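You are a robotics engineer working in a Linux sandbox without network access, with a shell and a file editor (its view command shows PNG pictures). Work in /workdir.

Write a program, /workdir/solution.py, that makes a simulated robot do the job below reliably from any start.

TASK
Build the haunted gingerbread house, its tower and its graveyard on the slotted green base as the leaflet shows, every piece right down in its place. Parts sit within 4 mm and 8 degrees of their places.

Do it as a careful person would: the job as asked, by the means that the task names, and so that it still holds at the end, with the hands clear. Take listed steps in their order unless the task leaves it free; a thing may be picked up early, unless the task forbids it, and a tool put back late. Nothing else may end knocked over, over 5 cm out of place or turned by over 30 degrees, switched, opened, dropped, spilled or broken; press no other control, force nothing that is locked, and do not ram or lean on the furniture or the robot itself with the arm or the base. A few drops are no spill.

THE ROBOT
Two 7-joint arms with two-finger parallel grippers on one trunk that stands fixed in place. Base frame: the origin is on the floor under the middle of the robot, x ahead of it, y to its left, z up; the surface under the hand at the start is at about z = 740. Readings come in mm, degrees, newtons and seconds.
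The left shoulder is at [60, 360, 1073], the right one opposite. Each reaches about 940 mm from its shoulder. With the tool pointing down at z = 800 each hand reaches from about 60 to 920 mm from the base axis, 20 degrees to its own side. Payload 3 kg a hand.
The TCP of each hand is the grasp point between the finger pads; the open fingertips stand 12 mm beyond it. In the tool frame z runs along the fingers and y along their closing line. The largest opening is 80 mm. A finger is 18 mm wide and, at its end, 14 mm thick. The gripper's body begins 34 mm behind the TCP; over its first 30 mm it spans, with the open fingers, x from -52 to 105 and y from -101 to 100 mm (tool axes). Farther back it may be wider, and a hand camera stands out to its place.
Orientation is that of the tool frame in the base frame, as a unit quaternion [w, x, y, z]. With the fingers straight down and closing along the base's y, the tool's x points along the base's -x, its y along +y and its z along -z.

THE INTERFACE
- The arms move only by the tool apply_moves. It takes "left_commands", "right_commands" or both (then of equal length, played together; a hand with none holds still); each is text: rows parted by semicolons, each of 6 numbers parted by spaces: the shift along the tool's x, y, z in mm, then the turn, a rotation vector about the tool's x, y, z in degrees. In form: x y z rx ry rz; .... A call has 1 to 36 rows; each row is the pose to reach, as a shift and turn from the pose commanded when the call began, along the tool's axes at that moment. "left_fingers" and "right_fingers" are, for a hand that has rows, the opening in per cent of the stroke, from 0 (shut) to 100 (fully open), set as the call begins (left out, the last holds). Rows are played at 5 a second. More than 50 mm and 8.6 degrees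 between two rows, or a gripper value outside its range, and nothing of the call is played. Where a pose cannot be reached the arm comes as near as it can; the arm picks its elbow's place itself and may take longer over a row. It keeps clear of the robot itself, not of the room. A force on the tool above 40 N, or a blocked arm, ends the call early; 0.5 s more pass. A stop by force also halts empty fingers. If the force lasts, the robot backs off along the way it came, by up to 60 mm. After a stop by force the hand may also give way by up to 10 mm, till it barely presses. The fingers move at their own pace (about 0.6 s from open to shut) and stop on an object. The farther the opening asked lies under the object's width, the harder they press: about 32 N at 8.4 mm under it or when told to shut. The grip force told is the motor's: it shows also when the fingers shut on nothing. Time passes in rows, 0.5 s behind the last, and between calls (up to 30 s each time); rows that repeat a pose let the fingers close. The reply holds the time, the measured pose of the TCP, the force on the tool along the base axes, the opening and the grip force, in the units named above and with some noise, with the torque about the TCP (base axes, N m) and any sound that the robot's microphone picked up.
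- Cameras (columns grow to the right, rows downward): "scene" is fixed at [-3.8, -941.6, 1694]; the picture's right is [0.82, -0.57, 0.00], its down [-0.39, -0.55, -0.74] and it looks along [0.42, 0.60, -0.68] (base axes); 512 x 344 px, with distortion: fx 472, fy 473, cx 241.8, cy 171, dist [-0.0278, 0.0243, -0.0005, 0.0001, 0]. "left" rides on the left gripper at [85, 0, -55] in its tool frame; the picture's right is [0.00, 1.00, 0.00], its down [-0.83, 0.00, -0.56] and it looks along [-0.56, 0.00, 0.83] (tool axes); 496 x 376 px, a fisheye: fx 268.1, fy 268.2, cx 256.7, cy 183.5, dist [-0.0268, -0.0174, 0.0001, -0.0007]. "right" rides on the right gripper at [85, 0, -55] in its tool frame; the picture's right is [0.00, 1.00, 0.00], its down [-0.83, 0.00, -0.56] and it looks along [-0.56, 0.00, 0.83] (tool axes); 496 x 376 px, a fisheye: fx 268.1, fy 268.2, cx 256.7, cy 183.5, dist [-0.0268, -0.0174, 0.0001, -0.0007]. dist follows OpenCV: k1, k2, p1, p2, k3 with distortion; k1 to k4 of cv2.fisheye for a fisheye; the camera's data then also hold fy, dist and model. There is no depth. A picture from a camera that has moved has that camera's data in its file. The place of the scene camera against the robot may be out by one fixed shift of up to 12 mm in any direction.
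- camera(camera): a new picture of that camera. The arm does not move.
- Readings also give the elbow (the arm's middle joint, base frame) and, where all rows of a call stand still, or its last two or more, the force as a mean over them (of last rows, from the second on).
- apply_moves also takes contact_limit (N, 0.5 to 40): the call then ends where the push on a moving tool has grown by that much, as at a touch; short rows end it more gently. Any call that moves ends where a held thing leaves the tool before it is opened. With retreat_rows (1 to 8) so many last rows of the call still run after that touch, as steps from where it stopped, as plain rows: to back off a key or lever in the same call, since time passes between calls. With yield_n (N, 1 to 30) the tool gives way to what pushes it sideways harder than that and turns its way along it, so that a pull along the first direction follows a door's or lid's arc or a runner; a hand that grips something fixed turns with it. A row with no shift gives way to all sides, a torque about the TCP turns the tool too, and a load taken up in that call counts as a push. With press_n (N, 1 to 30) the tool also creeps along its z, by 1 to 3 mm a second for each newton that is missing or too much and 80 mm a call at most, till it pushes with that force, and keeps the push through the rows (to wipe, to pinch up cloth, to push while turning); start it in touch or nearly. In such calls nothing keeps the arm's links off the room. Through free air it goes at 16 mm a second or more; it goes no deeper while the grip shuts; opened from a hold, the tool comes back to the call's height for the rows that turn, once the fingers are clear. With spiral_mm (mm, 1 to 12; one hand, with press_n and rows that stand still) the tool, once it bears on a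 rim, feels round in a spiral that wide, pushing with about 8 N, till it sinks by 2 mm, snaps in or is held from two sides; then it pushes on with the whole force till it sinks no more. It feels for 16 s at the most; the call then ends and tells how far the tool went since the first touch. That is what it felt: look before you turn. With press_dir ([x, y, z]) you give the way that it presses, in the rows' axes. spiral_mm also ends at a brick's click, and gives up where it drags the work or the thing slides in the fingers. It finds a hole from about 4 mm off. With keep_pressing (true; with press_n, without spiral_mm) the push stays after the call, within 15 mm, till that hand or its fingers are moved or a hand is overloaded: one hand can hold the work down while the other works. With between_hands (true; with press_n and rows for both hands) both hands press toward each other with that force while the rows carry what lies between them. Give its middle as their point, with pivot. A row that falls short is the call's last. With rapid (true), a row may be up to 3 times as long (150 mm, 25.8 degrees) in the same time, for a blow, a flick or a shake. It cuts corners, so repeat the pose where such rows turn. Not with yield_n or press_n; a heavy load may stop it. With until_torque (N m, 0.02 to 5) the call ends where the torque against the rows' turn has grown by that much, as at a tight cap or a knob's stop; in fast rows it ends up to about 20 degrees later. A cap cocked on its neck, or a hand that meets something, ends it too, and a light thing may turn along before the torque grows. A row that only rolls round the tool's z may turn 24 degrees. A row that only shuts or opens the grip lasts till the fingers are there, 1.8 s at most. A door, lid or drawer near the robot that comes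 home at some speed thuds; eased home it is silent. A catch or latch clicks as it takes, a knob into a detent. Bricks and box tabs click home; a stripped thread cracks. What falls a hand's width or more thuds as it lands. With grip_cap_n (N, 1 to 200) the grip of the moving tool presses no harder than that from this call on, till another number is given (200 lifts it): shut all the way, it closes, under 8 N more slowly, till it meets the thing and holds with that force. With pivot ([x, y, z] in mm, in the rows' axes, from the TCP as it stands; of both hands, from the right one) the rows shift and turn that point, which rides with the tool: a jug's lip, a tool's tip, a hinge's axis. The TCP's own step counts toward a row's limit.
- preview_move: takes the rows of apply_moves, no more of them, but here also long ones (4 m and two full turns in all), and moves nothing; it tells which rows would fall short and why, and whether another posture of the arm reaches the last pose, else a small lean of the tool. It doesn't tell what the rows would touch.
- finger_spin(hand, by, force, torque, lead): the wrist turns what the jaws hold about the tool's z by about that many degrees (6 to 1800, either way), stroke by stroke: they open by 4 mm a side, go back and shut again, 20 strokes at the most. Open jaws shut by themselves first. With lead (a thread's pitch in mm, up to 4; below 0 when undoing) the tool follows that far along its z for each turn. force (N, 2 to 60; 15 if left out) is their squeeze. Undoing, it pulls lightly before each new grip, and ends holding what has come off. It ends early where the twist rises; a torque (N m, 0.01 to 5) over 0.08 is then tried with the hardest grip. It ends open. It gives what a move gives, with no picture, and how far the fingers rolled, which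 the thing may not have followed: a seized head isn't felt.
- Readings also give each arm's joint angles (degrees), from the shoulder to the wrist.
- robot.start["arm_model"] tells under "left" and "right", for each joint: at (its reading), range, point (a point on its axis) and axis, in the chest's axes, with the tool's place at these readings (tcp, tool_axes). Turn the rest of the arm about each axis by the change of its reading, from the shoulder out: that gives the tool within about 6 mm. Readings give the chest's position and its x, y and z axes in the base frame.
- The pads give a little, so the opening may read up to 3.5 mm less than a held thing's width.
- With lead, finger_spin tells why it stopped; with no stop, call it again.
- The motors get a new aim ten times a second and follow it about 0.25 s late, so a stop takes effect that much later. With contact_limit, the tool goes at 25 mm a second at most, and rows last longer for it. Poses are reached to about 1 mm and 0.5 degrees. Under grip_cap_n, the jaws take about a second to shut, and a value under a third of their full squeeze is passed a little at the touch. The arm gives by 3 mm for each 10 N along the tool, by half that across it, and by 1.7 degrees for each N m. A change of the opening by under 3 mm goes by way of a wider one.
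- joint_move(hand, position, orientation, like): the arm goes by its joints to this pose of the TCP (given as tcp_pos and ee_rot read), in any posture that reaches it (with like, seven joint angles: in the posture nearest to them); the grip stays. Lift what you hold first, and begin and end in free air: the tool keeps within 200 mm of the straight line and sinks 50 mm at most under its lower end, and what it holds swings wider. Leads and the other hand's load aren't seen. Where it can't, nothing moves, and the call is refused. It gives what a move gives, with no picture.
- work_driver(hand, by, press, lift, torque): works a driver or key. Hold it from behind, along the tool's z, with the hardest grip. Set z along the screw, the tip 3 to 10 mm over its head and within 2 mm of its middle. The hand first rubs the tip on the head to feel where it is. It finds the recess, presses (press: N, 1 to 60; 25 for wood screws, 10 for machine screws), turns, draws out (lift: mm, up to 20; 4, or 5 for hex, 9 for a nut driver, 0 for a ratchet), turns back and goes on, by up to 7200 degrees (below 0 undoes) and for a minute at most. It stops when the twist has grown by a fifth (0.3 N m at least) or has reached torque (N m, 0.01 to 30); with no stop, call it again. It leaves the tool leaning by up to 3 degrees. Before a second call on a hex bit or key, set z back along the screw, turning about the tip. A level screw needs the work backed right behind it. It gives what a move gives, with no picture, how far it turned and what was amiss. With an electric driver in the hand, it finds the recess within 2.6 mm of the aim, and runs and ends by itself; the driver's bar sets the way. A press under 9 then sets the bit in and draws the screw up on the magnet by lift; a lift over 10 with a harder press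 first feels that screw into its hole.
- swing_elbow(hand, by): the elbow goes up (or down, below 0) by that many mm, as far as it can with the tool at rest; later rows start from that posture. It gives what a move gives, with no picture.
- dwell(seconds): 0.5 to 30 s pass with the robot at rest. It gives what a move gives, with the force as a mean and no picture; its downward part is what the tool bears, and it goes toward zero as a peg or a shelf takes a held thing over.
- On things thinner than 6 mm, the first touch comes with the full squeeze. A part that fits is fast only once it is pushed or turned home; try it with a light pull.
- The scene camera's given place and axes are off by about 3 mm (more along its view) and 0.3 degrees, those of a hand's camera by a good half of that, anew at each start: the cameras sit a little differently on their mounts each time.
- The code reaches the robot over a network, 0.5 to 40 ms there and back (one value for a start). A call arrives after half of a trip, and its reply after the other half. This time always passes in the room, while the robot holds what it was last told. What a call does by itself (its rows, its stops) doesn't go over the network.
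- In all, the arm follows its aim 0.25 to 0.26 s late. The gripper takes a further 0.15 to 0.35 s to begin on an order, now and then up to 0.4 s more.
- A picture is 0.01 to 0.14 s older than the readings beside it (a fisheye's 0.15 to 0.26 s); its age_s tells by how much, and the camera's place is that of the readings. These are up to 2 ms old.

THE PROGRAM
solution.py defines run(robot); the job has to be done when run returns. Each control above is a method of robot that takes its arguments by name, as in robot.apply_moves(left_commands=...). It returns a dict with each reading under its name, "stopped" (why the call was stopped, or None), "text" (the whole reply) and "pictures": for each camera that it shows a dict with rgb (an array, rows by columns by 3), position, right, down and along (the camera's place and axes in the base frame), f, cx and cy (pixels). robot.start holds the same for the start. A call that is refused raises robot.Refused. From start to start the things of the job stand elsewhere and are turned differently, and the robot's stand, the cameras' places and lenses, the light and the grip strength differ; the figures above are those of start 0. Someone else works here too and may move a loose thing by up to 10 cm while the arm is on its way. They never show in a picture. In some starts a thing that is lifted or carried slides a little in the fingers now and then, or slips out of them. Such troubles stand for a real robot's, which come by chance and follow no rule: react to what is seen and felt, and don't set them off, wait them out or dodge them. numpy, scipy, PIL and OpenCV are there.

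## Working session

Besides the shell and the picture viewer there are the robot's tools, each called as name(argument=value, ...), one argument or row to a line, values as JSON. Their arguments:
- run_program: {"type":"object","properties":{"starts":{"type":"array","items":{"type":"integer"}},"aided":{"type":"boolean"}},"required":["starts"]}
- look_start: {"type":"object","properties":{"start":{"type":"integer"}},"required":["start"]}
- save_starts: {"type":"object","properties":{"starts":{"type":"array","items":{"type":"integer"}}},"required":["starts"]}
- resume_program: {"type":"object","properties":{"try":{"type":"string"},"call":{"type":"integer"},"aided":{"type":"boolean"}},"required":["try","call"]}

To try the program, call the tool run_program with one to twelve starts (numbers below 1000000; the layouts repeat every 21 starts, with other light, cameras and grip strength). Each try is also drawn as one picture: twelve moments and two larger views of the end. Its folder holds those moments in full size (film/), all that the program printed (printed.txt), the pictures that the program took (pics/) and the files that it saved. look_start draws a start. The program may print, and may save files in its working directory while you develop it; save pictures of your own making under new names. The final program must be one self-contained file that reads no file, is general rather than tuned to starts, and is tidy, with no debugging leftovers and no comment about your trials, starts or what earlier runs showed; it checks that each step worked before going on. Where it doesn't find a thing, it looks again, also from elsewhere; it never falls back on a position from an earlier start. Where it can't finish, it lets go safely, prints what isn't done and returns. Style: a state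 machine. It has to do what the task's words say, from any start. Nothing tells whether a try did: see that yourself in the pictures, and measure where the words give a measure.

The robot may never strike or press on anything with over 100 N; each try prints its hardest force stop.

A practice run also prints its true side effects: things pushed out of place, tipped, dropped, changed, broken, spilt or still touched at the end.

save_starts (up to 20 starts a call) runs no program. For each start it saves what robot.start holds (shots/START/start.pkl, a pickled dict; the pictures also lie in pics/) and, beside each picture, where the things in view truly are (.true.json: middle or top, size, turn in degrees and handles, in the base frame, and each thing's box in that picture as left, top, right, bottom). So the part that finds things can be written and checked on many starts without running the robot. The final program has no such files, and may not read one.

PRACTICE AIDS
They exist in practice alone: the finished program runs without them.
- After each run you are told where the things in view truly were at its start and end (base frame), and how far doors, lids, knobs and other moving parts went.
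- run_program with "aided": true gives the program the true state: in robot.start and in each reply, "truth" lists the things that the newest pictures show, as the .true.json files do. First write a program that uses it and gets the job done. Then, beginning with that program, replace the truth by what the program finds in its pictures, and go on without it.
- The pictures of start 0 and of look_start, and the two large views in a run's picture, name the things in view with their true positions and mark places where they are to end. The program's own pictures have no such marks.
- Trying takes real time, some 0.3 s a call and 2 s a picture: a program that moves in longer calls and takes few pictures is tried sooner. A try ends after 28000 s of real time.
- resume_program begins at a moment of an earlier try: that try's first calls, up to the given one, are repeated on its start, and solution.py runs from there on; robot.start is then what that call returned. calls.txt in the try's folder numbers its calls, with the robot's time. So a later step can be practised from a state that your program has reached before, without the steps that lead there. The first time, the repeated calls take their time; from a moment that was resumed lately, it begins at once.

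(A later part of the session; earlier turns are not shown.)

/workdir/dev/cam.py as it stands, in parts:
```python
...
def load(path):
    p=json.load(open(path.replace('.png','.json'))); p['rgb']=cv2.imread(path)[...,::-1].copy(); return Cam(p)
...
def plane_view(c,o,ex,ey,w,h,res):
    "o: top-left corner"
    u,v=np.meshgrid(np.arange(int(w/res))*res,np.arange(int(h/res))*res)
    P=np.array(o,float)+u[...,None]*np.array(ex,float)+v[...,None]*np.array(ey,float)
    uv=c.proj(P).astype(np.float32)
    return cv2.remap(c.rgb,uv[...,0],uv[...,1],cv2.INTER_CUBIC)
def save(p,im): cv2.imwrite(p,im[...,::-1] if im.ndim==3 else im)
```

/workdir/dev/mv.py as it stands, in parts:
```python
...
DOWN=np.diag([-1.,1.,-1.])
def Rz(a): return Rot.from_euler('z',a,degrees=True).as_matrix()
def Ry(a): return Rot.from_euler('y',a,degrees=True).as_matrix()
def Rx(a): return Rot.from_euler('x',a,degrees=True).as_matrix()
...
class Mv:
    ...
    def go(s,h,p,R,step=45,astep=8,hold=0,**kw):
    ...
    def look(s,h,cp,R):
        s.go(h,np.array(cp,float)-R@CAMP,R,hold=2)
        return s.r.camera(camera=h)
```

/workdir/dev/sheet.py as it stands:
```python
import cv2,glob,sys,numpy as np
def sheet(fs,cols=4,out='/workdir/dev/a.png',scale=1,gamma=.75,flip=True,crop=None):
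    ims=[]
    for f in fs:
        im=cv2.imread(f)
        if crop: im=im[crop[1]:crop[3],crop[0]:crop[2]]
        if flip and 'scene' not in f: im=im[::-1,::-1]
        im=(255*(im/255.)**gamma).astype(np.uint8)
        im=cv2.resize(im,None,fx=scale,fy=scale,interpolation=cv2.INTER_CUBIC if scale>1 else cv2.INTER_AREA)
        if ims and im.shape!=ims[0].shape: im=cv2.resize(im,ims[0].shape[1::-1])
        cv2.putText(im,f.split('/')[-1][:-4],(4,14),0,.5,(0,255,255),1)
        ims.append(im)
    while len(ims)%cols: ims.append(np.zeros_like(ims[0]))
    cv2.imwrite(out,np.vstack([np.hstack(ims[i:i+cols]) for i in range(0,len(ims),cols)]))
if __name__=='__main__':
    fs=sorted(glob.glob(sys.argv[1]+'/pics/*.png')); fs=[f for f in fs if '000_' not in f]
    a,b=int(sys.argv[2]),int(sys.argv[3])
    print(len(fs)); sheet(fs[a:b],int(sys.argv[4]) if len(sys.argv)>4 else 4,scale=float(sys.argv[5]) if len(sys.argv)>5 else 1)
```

View /workdir/dev/b.png

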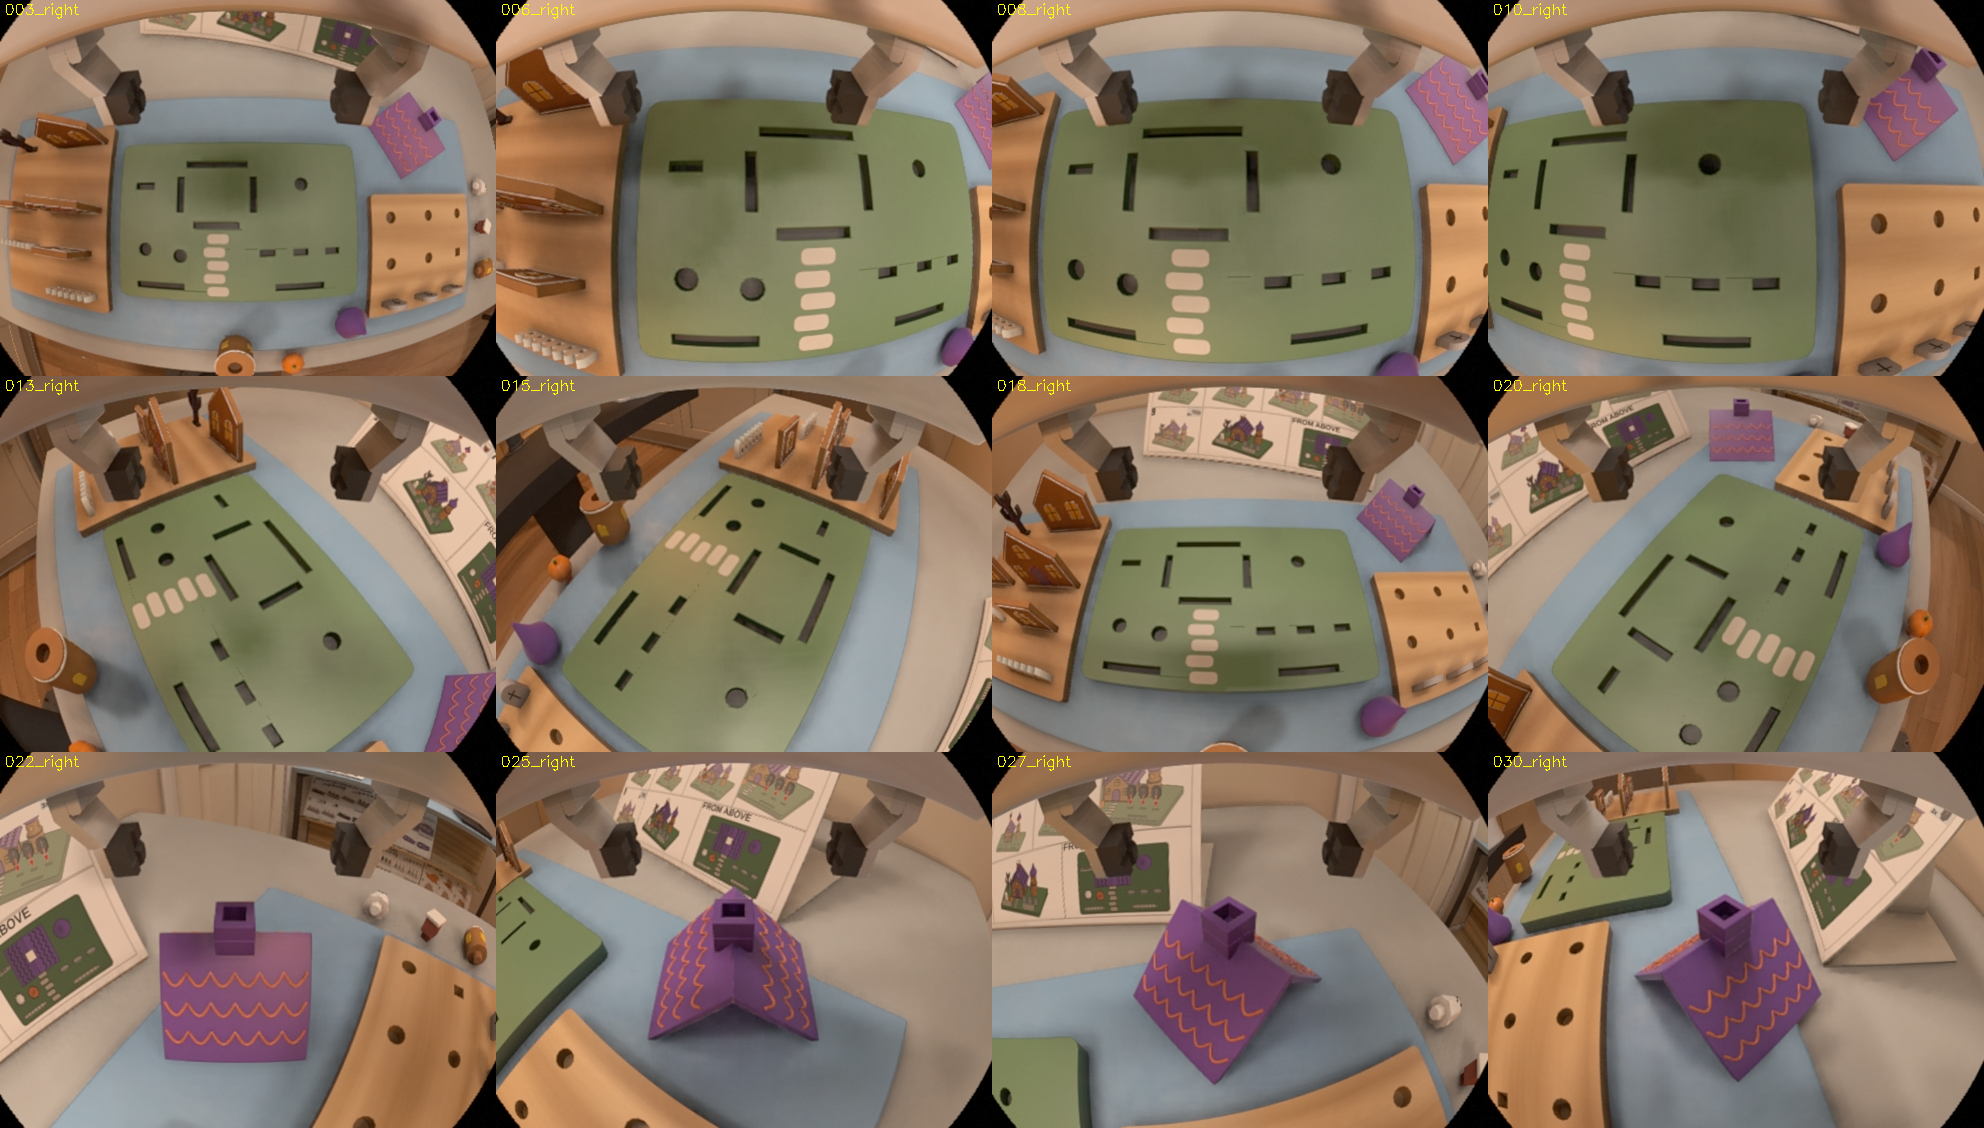

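View /workdir/dev/c.png

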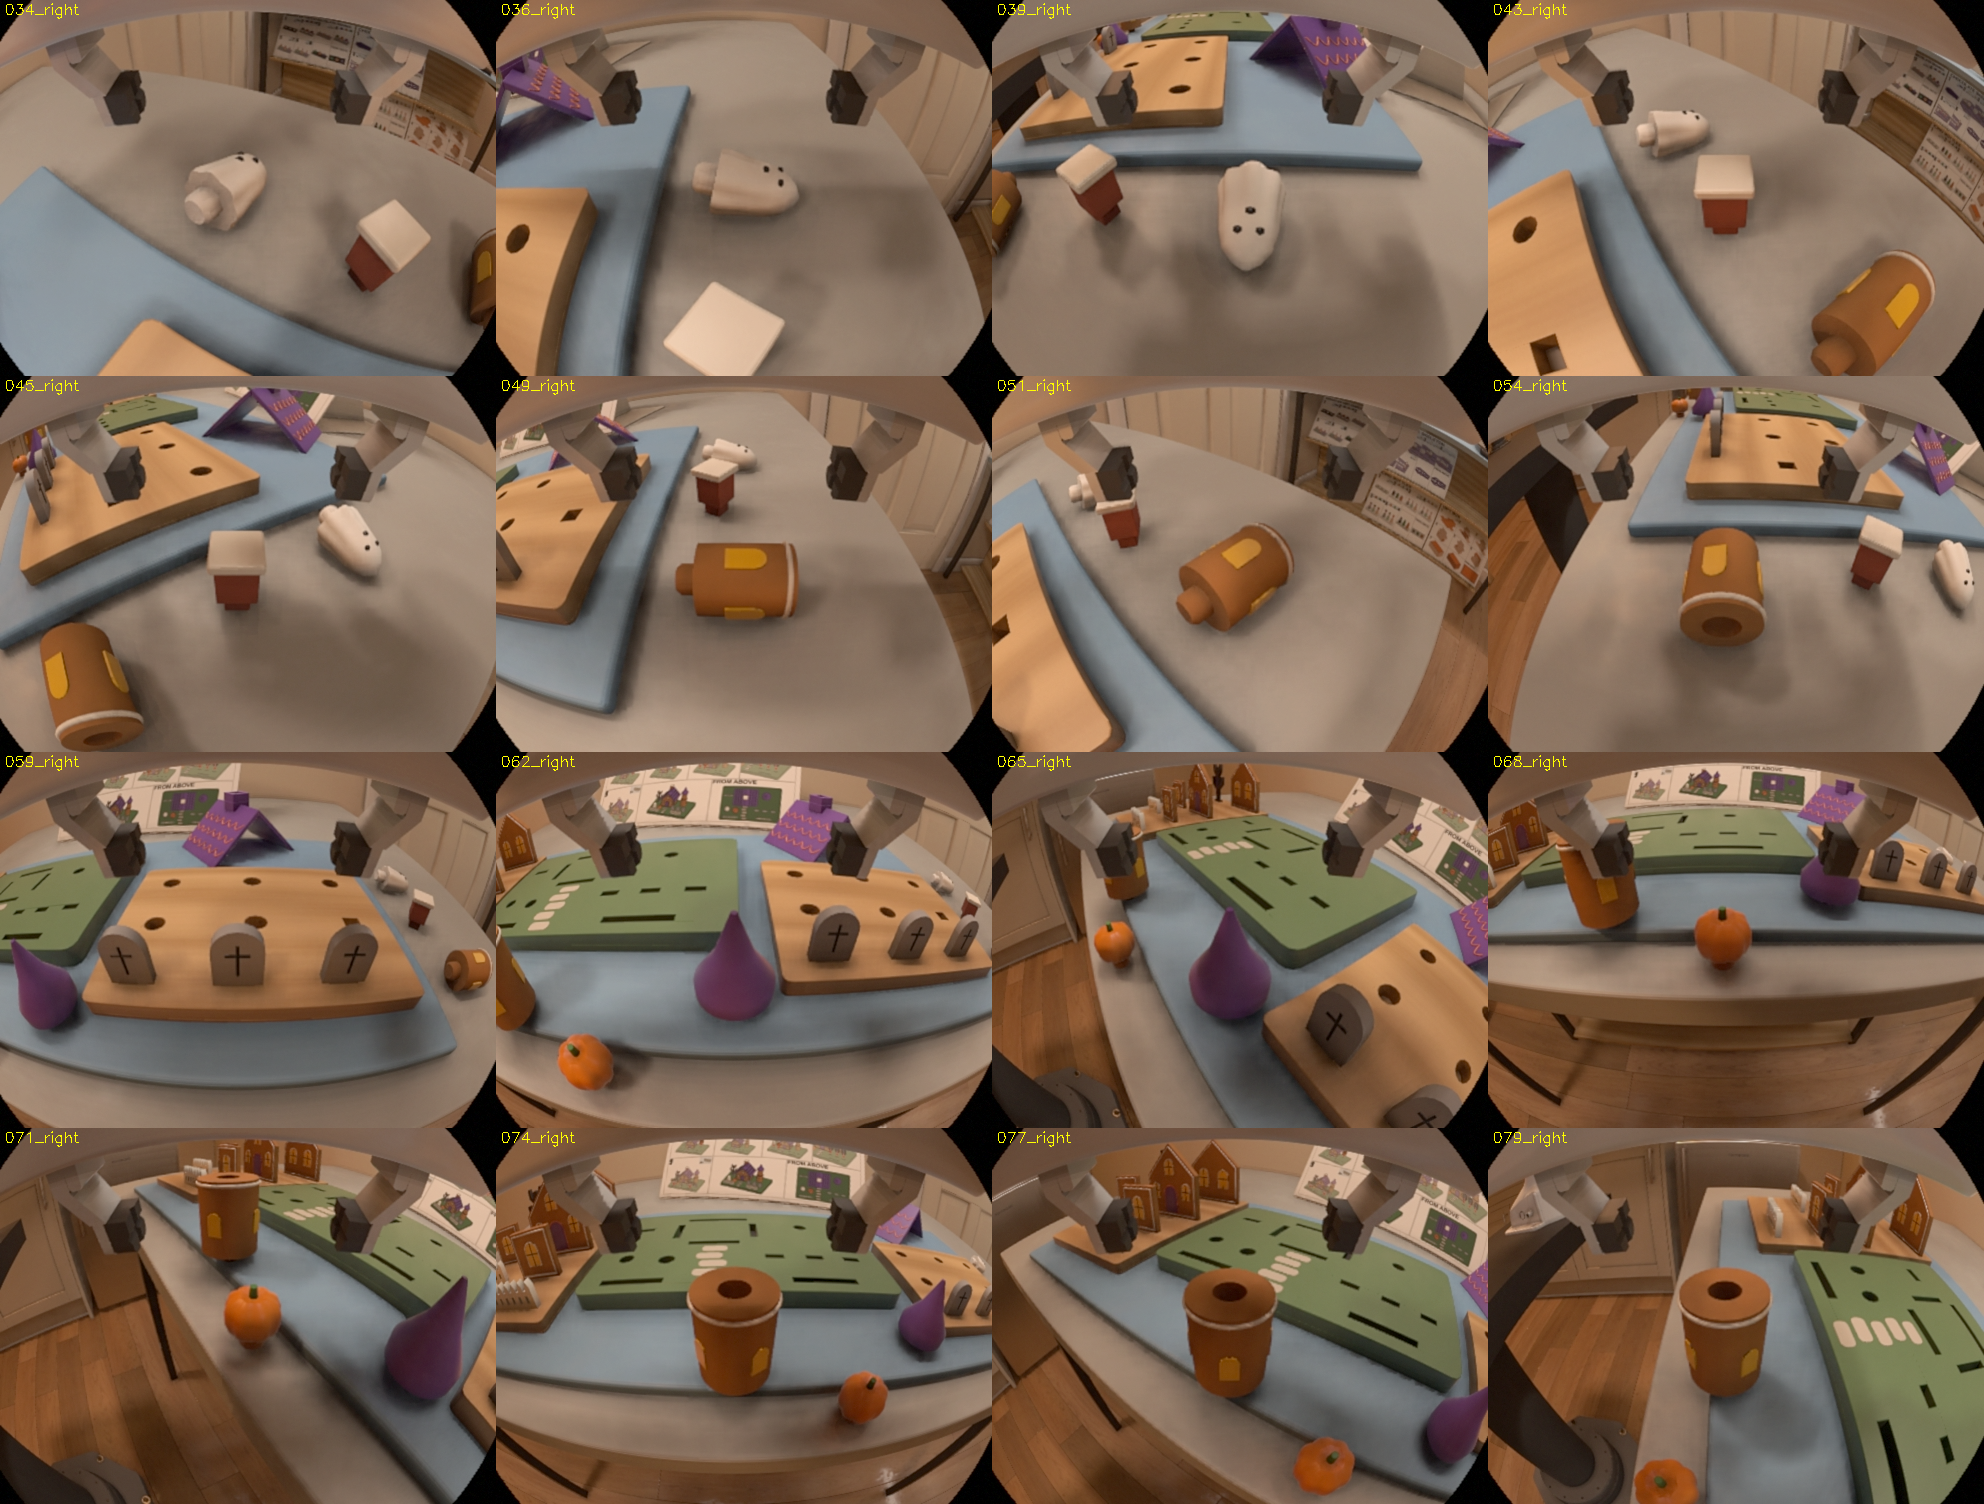

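View /workdir/dev/a.png

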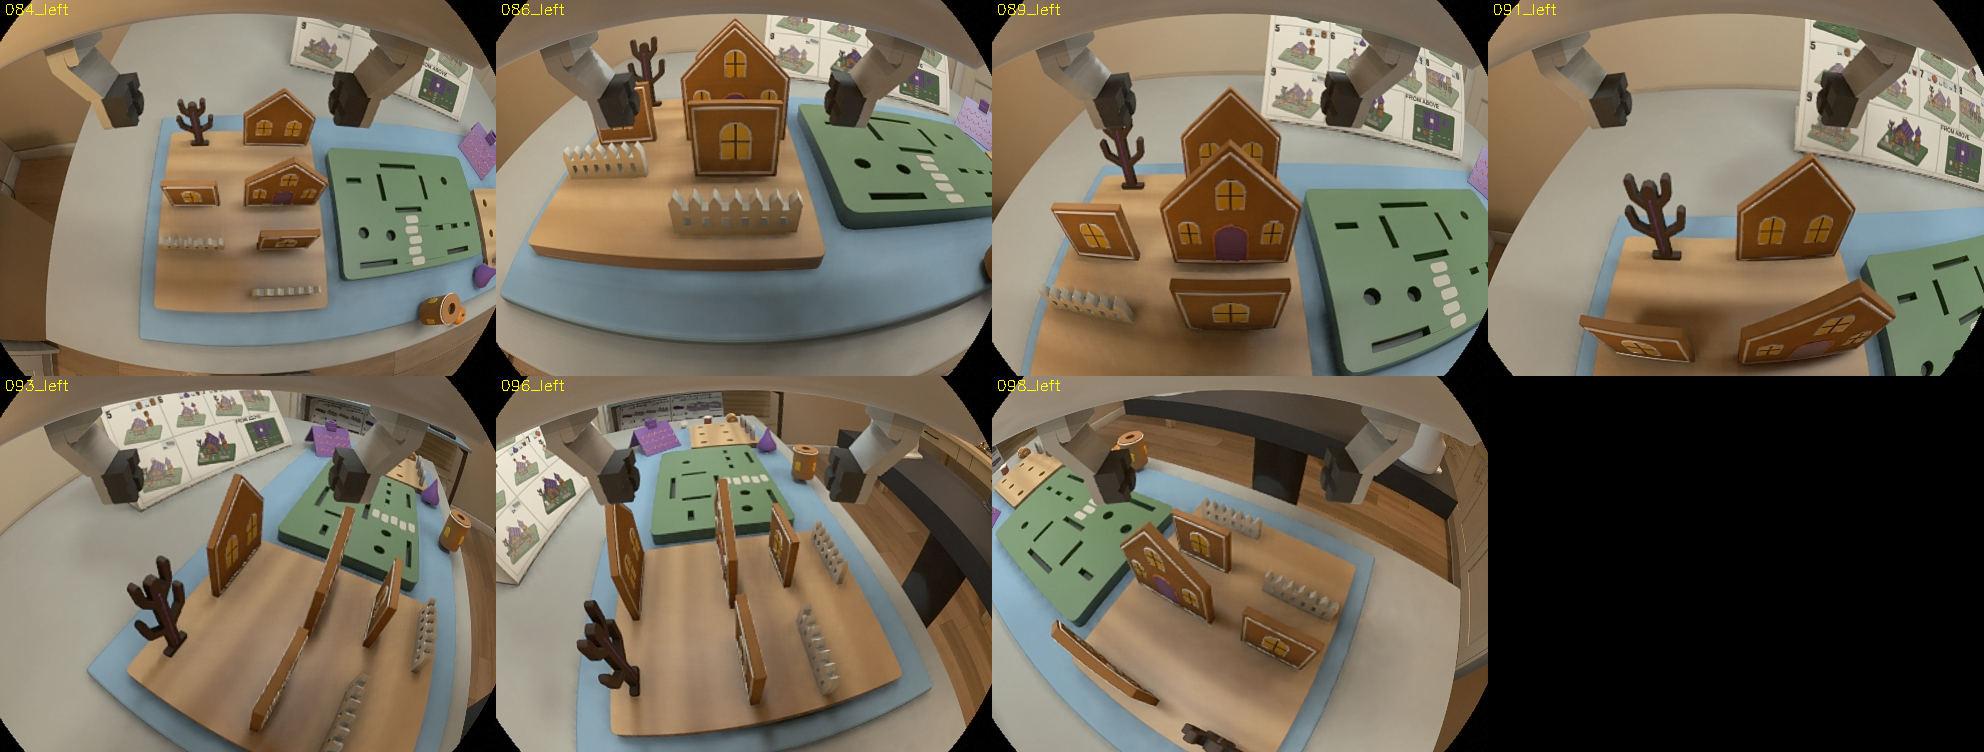

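```bash
cd /workdir
python3 - <<'E'
import sys,glob; sys.path.insert(0,'/workdir/dev')
from cam import *
P='/workdir/runs/006_start21/pics/'
ims=[]
for n in('008','013'):
    c=load(P+n+'_right.png')
    im=plane_view(c,[630+100,-92+150,768],[0,-1,0],[-1,0,0],300,200,.25)
    im=(255*(im/255.)**.6).astype(np.uint8)
    for x in range(0,301,10):
        cv2.line(im,(x*4,0),(x*4,8),(255,255,0)); 
        if x%20==10: cv2.putText(im,str(x-150),(x*4-10,20),0,.4,(255,255,0))
    for y in range(0,201,10):
        cv2.line(im,(0,y*4),(8,y*4),(255,255,0)); cv2.putText(im,str(100-y),(10,y*4+4),0,.4,(255,255,0))
    ims.append(im)
save('/workdir/dev/a.png',np.vstack(ims))
E
```

```text
(no output)
```

View /workdir/dev/a.png

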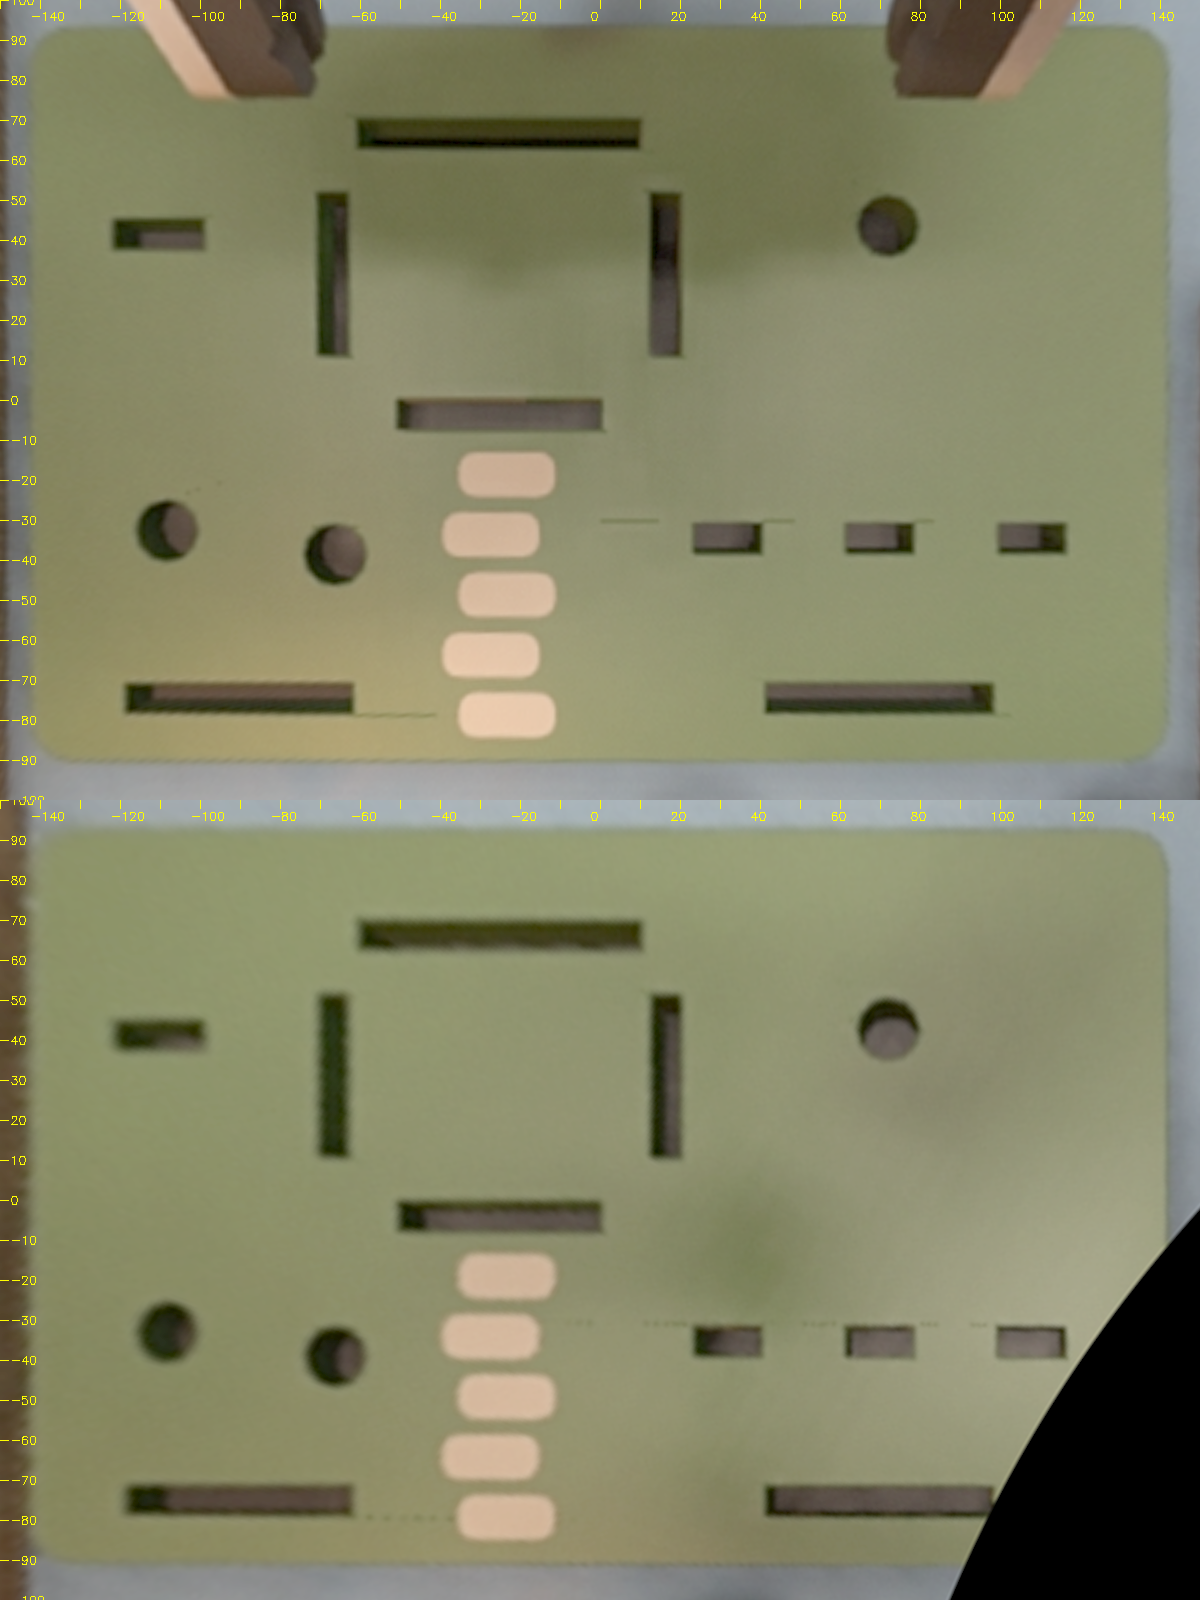

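```bash
cd /workdir
cat > dev/e1.py <<'E'
def run(robot):
    m=Mv(robot)
    m.go('left',[500,200,1000],DOWN)
    T=np.array([520,-40,960.])
    R=Rz(-90)@Ry(-56)@DOWN
    m.go('right',T,DOWN)
    m.look('left',[520,260,985],R)
    for a in (-45,-90,-135,-180,45,90):
        m.go('right',T,Rz(a)@DOWN,hold=2); robot.camera(camera='left')
    m.look('left',[520,160,965],R)
    m.go('right',T,Rz(90)@DOWN,hold=4,right_fingers=30); robot.camera(camera='left'); robot.camera(camera='right')
    m.go('right',T,Rz(90)@DOWN,hold=4,right_fingers=0); robot.camera(camera='left'); robot.camera(camera='right')
    m.look('left',[520,200,965],R)
    m.go('right',T,Rz(0)@DOWN,hold=2); robot.camera(camera='left')
    m.go('right',T,Rx(60)@DOWN,hold=2); robot.camera(camera='left')
    m.go('right',T,Rx(60)@DOWN,hold=2,right_fingers=100); robot.camera(camera='left')
    for i in range(6):
        m.go('right',T,Rx(60)@DOWN,hold=2)
    for i in range(6):
        m.go('right',T+[0,0,i*.3],Rx(60)@DOWN,hold=2)
    r=robot.preview_move(right_commands='0 0 -10 0 0 0; -600 0 -10 0 0 0')
    print(r)
E
cat dev/mv.py dev/e1.py > solution.py
```

```text
(no output)
```

run_program(
  starts=[21],
)

```text
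start 21: the program ran to its end; ended at 43 s after 45 calls; force stops 0; side effects: none; picture: runs/007_start21/film.png
truly, at the start (base frame, mm): slotted garden base middle [630.0, -92.0, 760.0], turned -90.0 degrees; door gable middle [640.0, 123.0, 813.0], turned -90.0 degrees; window gable middle [730.0, 123.0, 813.0], turned -90.0 degrees; side wall middle [585.0, 123.0, 789.0], turned -90.0 degrees; side wall middle [640.0, 228.0, 789.0], turned -90.0 degrees; biscuit tree middle [730.0, 228.0, 805.0], turned -90.0 degrees; fence middle [530.0, 123.0, 775.0], turned -90.0 degrees; fence middle [585.0, 228.0, 775.0], turned -90.0 degrees; gravestone middle [518.0, -287.0, 778.0], turned -90.0 degrees; gravestone middle [518.0, -345.0, 778.0], turned -90.0 degrees; gravestone middle [518.0, -403.0, 778.0], turned -90.0 degrees; chocolate roof middle [752.0, -343.0, 788.0], turned -58.0 degrees; chimney middle [602.0, -516.0, 757.0], turned -123.0 degrees; wide tower drum middle [474.0, -88.0, 783.0], turned -145.0 degrees; slim tower drum middle [526.0, -528.0, 756.0], turned -1.0 degrees; spire middle [499.0, -231.0, 781.0], turned 82.0 degrees
truly, at the end (base frame, mm): slotted garden base middle [630.0, -92.0, 760.0], turned -90.0 degrees; door gable middle [640.0, 123.0, 813.0], turned -90.0 degrees; window gable middle [730.0, 123.0, 813.0], turned -90.0 degrees; side wall middle [585.0, 123.0, 789.0], turned -90.0 degrees; biscuit tree middle [730.0, 228.0, 805.0], turned -90.0 degrees; fence middle [530.0, 123.0, 775.0], turned -90.0 degrees; fence middle [585.0, 228.0, 775.0], turned -90.0 degrees; gravestone middle [518.0, -287.0, 778.0], turned -90.0 degrees; gravestone middle [518.0, -345.0, 778.0], turned -90.0 degrees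; gravestone middle [518.0, -403.0, 778.0], turned -90.0 degrees; chocolate roof middle [752.0, -343.0, 788.0], turned -58.0 degrees; chimney middle [602.0, -516.0, 757.0], turned -123.0 degrees; wide tower drum middle [474.0, -88.0, 783.0], turned -145.0 degrees; slim tower drum middle [526.0, -528.0, 756.0], turned -1.0 degrees; spire middle [499.0, -231.0, 781.0], turned 82.0 degrees; meringue ghost middle [673.0, -524.0, 752.0], turned 174.0 degrees
6.6
go right [520. -40. 960.] err [-0.5 -4.7  0.3] [ -29.06   62.93 -116.92] None [ 106.   99. -105.  118.   89.  104.  119.] [-0.3, -0.1, 0.0] 79.9 0.1
go right [520. -40. 960.] err [-0.5 -4.6  0.3] [ -29.06   62.93 -116.92] None [ 106.   99. -105.  118.   89.  104.  119.] [0.4, 0.1, 0.2] 79.9 0.1
go right [520. -40. 960.] err [-0.5 -4.7  0.3] [ -29.06   62.93 -116.92] None [ 106.   99. -105.  118.   89.  104.  119.] [0.3, 0.4, 0.4] 79.9 0.0
go right [520. -40. 960.] err [-0.5 -4.7  0.3] [ -29.06   62.93 -116.92] None [ 106.   99. -105.  118.   89.  104.  119.] [0.4, 0.8, -0.4] 79.9 0.0
go right [520. -40. 960.] err [-0.5 -4.6  0.3] [ -29.06   62.93 -116.92] None [ 106.   99. -105.  118.   89.  104.  119.] [0.8, -0.6, -0.3] 79.9 0.0
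go right [520. -40. 960.] err [-0.5 -4.6  0.3] [ -29.06   62.93 -116.92] None [ 106.   99. -105.  118.   89.  104.  119.] [0.0, 1.3, 1.2] 79.9 0.1
go right [520. -40. 960.] err [-0.5 -4.6  0.3] [ -29.06   62.93 -116.92] None [ 106.   99. -105.  118.   89.  104.  119.] [0.4, -0.5, -0.5] 79.9 0.2
go right [520. -40. 960.] err [-0.5 -4.7  0.3] [ -29.06   62.93 -116.92] None [ 106.   99. -105.  118.   89.  104.  119.] [0.7, 0.3, -0.1] 79.9 0.0
go right [520.  -40.  960.3] err [-0.3 -5.8 -0.2] [ -29.06   62.93 -116.92] None [ 107.   98. -105.  118.   88.  103.  119.] [0.2, -0.5, 0.2] 79.9 0.1
go right [520.  -40.  960.6] err [ 0.  -5.7  0. ] [ -29.06   62.93 -116.92] None [ 107.   95. -104.  118.   87.  101.  119.] [0.0, -0.6, -0.4] 79.9 0.1
go right [520.  -40.  960.9] err [ 0.  -5.7 -0.3] [ -29.06   62.93 -116.92] None [ 107.   95. -104.  118.   87.  101.  119.] [0.6, 0.8, 0.2] 79.9 0.0
go right [520.  -40.  961.2] err [ 0.  -5.7 -0.6] [ -29.06   62.93 -116.92] None [ 107.   95. -104.  118.   87.  101.  119.] [-0.4, -0.4, 0.4] 79.9 0.1
go right [520.  -40.  961.5] err [ 1.1 -6.1 -1. ] [ -29.19   62.82 -117.02] None [ 107.   94. -103.  118.   86.  100.  119.] [0.3, -0.1, 0.0] 79.9 0.1
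{'stopped': None, 'text': 'right hand would fall short: row 2 (row 2: joint 2, 4 at its end (1 is at the shoulder); short by 249.0 mm and 0.0 degrees; no clear posture reaches the last pose from here; it does with the tool turned by [19.0, 23.0, 0.0] degrees about the base axes)', 'right hand would fall short': 'row 2 (row 2: joint 2, 4 at its end (1 is at the shoulder); short by 249.0 mm and 0.0 degrees; no clear posture reaches the last pose from here; it does with the tool turned by [19.0, 23.0, 0.0] degrees about the base axes)', 'pictures': {}}
```

```bash
cd /workdir && cut -c1-170 runs/007_start21/printed.txt | head -20; python3 dev/sheet.py runs/007_start21 0 15 4 0.8
```

```text
go left [ 500.  200. 1000.] err [ 0.7 -0.2 -0.3] [ 0.   -0.11  0.11] None [ 12.  -8.   8. 139.   1.  49.  19.] [-0.7, -0.1, 0.0] 79.9 0.0
go right [520. -40. 960.] err [1.  0.1 0.8] [-0.23  0.    0.  ] None [ 19.  10.  16. 123.  -4.  47.  38.] [0.1, -0.7, 1.0] 80.1 0.1
go left [ 520.   166.9 1024.7] err [ 0.  -0.2  0.3] [-0.17  0.08  0.14] None [  31.   -4.  -23.  138.   68.   61. -126.] [-0.3, -0.1, 0.0] 79.9 0.1
go right [520. -40. 960.] err [-0.2 -0.3 -0.4] [-0.04 -0.11  0.08] None [ 22.  10.  12. 123.  -3.  47.  82.] [-1.0, 0.6, 0.1] 80.1 0.0
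go right [520. -40. 960.] err [-0.5 -0.1  0.1] [ 0.08 -0.08 -0.16] None [ 68.  12. -34. 123.   9.  47. 119.] [0.9, -0.2, 0.5] 80.1 0.1
go right [520. -40. 960.] err [-0.1 -0.9 -0.7] [-0.06 -0.15  5.57] None [ 107.   88. -101.  117.   83.   98.  119.] [-0.3, 0.2, 0.6] 80.1 0.1
go right [520. -40. 960.] err [-0.3 -0.6 -0.5] [ 0.12  0.12 49.9 ] None [ 105.   96. -105.  117.   89.  106.  119.] [0.8, -0.7, -0.7] 80.1 0.0
go right [520. -40. 960.] err [-0.2 -1.8 -0.3] [  -0.     -0.   -174.95] None [ 104.   99. -106.  117.   91.  108.  119.] [-0.3, 0.2, -0.2] 80.1 0.1
go right [520. -40. 960.] err [-1.  -2.3 -0.3] [   0.      0.25 -175.22] None [108.  79. -97. 117.  77.  91.  75.] [0.1, 0.6, 0.7] 80.1 0.0
go left [ 520.    66.9 1004.7] err [ 0.3 -1.5  0.9] [-0.17  0.08  0.14] None [  37.    2.  -16.  135.   78.   53. -126.] [-0.2, -0.6, 0.7] 79.9 0.0
go right [520. -40. 960.] err [-1.  -2.6 -0.3] [   0.      0.25 -175.22] None [108.  79. -97. 118.  77.  91.  75.] [1.1, -0.2, -0.4] 24.4 0.1
go right [520. -40. 960.] err [-1.  -2.6 -0.3] [   0.      0.25 -175.22] None [108.  79. -97. 118.  77.  91.  75.] [0.5, 0.0, 0.0] 0.0 26.4
go left [ 520.   106.9 1004.7] err [ 0.3 -1.4 -0.5] [-0.17  0.08  0.14] None [  34.    0.  -18.  137.   75.   56. -127.] [0.0, 0.2, 0.0] 79.9 0.0
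go right [520. -40. 960.] err [-0.7 -3.2  0. ] [  -0.      0.43 -130.31] None [ 104.   99. -106.  117.   91.  108.  119.] [-0.1, -0.4, 0.1] 0.0 26.3
go right [520. -40. 960.] err [-0.6 -4.6  0.4] [ -29.14   62.99 -117.04] None [ 106.   99. -105.  118.   89.  104.  119.] [-0.2, -0.4, 0.5] 0.0 26.6
go right [520. -40. 960.] err [-0.5 -4.7  0.3] [ -29.06   62.93 -116.92] None [ 106.   99. -105.  118.   89.  104.  119.] [-0.3, -0.1, 0.0] 79.9 0.1
go right [520. -40. 960.] err [-0.5 -4.6  0.3] [ -29.06   62.93 -116.92] None [ 106.   99. -105.  118.   89.  104.  119.] [0.4, 0.1, 0.2] 79.9 0.1
go right [520. -40. 960.] err [-0.5 -4.7  0.3] [ -29.06   62.93 -116.92] None [ 106.   99. -105.  118.   89.  104.  119.] [0.3, 0.4, 0.4] 79.9 0.0
go right [520. -40. 960.] err [-0.5 -4.7  0.3] [ -29.06   62.93 -116.92] None [ 106.   99. -105.  118.   89.  104.  119.] [0.4, 0.8, -0.4] 79.9 0.0
go right [520. -40. 960.] err [-0.5 -4.6  0.3] [ -29.06   62.93 -116.92] None [ 106.   99. -105.  118.   89.  104.  119.] [0.8, -0.6, -0.3] 79.9 0.0
16
```

View /workdir/dev/a.png

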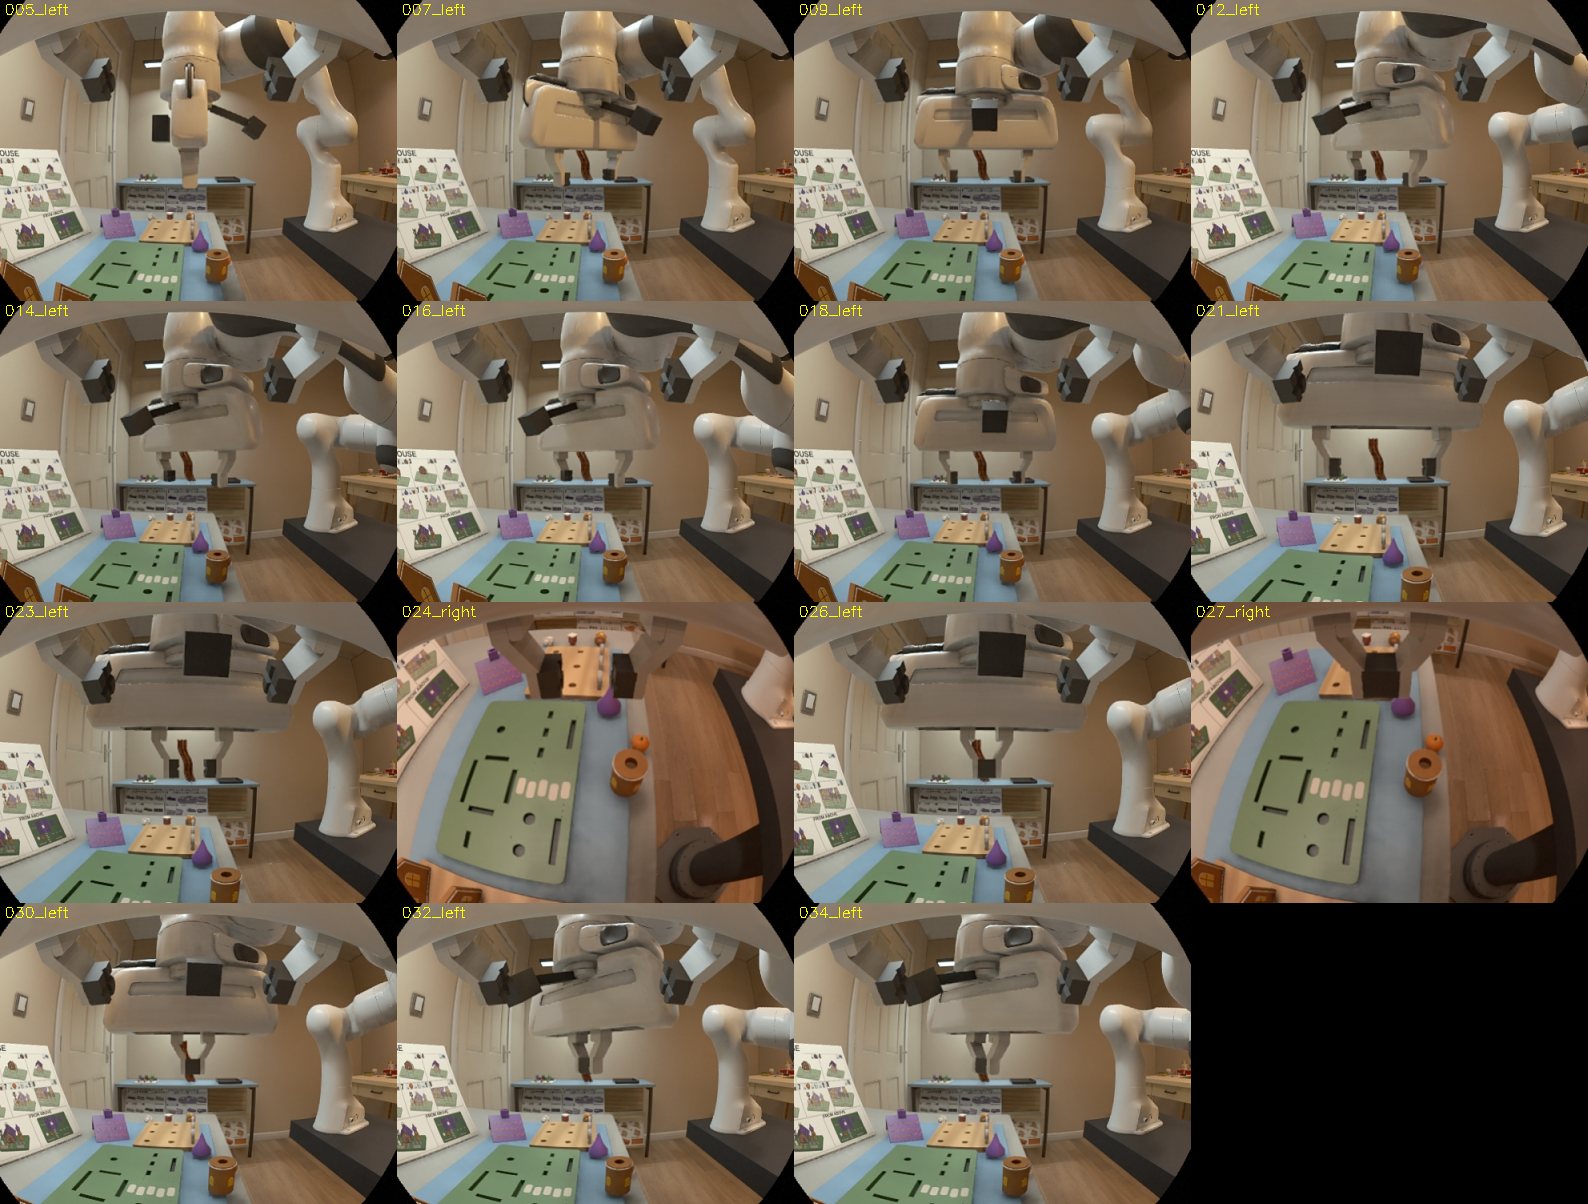

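```bash
cd /workdir
python3 - <<'E'
import sys,glob; sys.path.insert(0,'/workdir/dev')
from cam import *
P='/workdir/runs/007_start21/pics/'
def grid(n,T,w,zt,zb,res,st):
    c=load(P+n+'_left.png')
    im=plane_view(c,np.array(T)+[w,0,zt],[-1,0,0],[0,0,-1],2*w,zt-zb,res)
    im=np.ascontiguousarray((255*(im/255.)**.7).astype(np.uint8)); ov=im.copy()
    for x in range(-w,w+1,st):
        u=int((x+w)/res); cv2.line(ov,(u,0),(u,2000),(0,255,255)); cv2.putText(im,str(x),(u-10,12),0,.35,(0,0,255))
    for z in range(zb,zt+1,st):
        v=int((zt-z)/res); cv2.line(ov,(0,v),(2000,v),(0,255,255)); cv2.putText(im,str(z),(2,v),0,.35,(0,0,255))
    return cv2.addWeighted(im,.85,ov,.15,0)
a=grid('005',[521,-40,960.8],140,220,-20,.4,20)
b=grid('021',[519,-42.6,959.7],140,220,-20,.4,20)
c=grid('026',[519,-42.6,959.7],35,40,-20,.1,5)
d=grid('005',[521,0,960.8],35,40,-20,.1,5)
save('/workdir/dev/a.png',np.vstack([np.hstack([a,b]),np.hstack([c,d])]))
E
```

```text
(no output)
```

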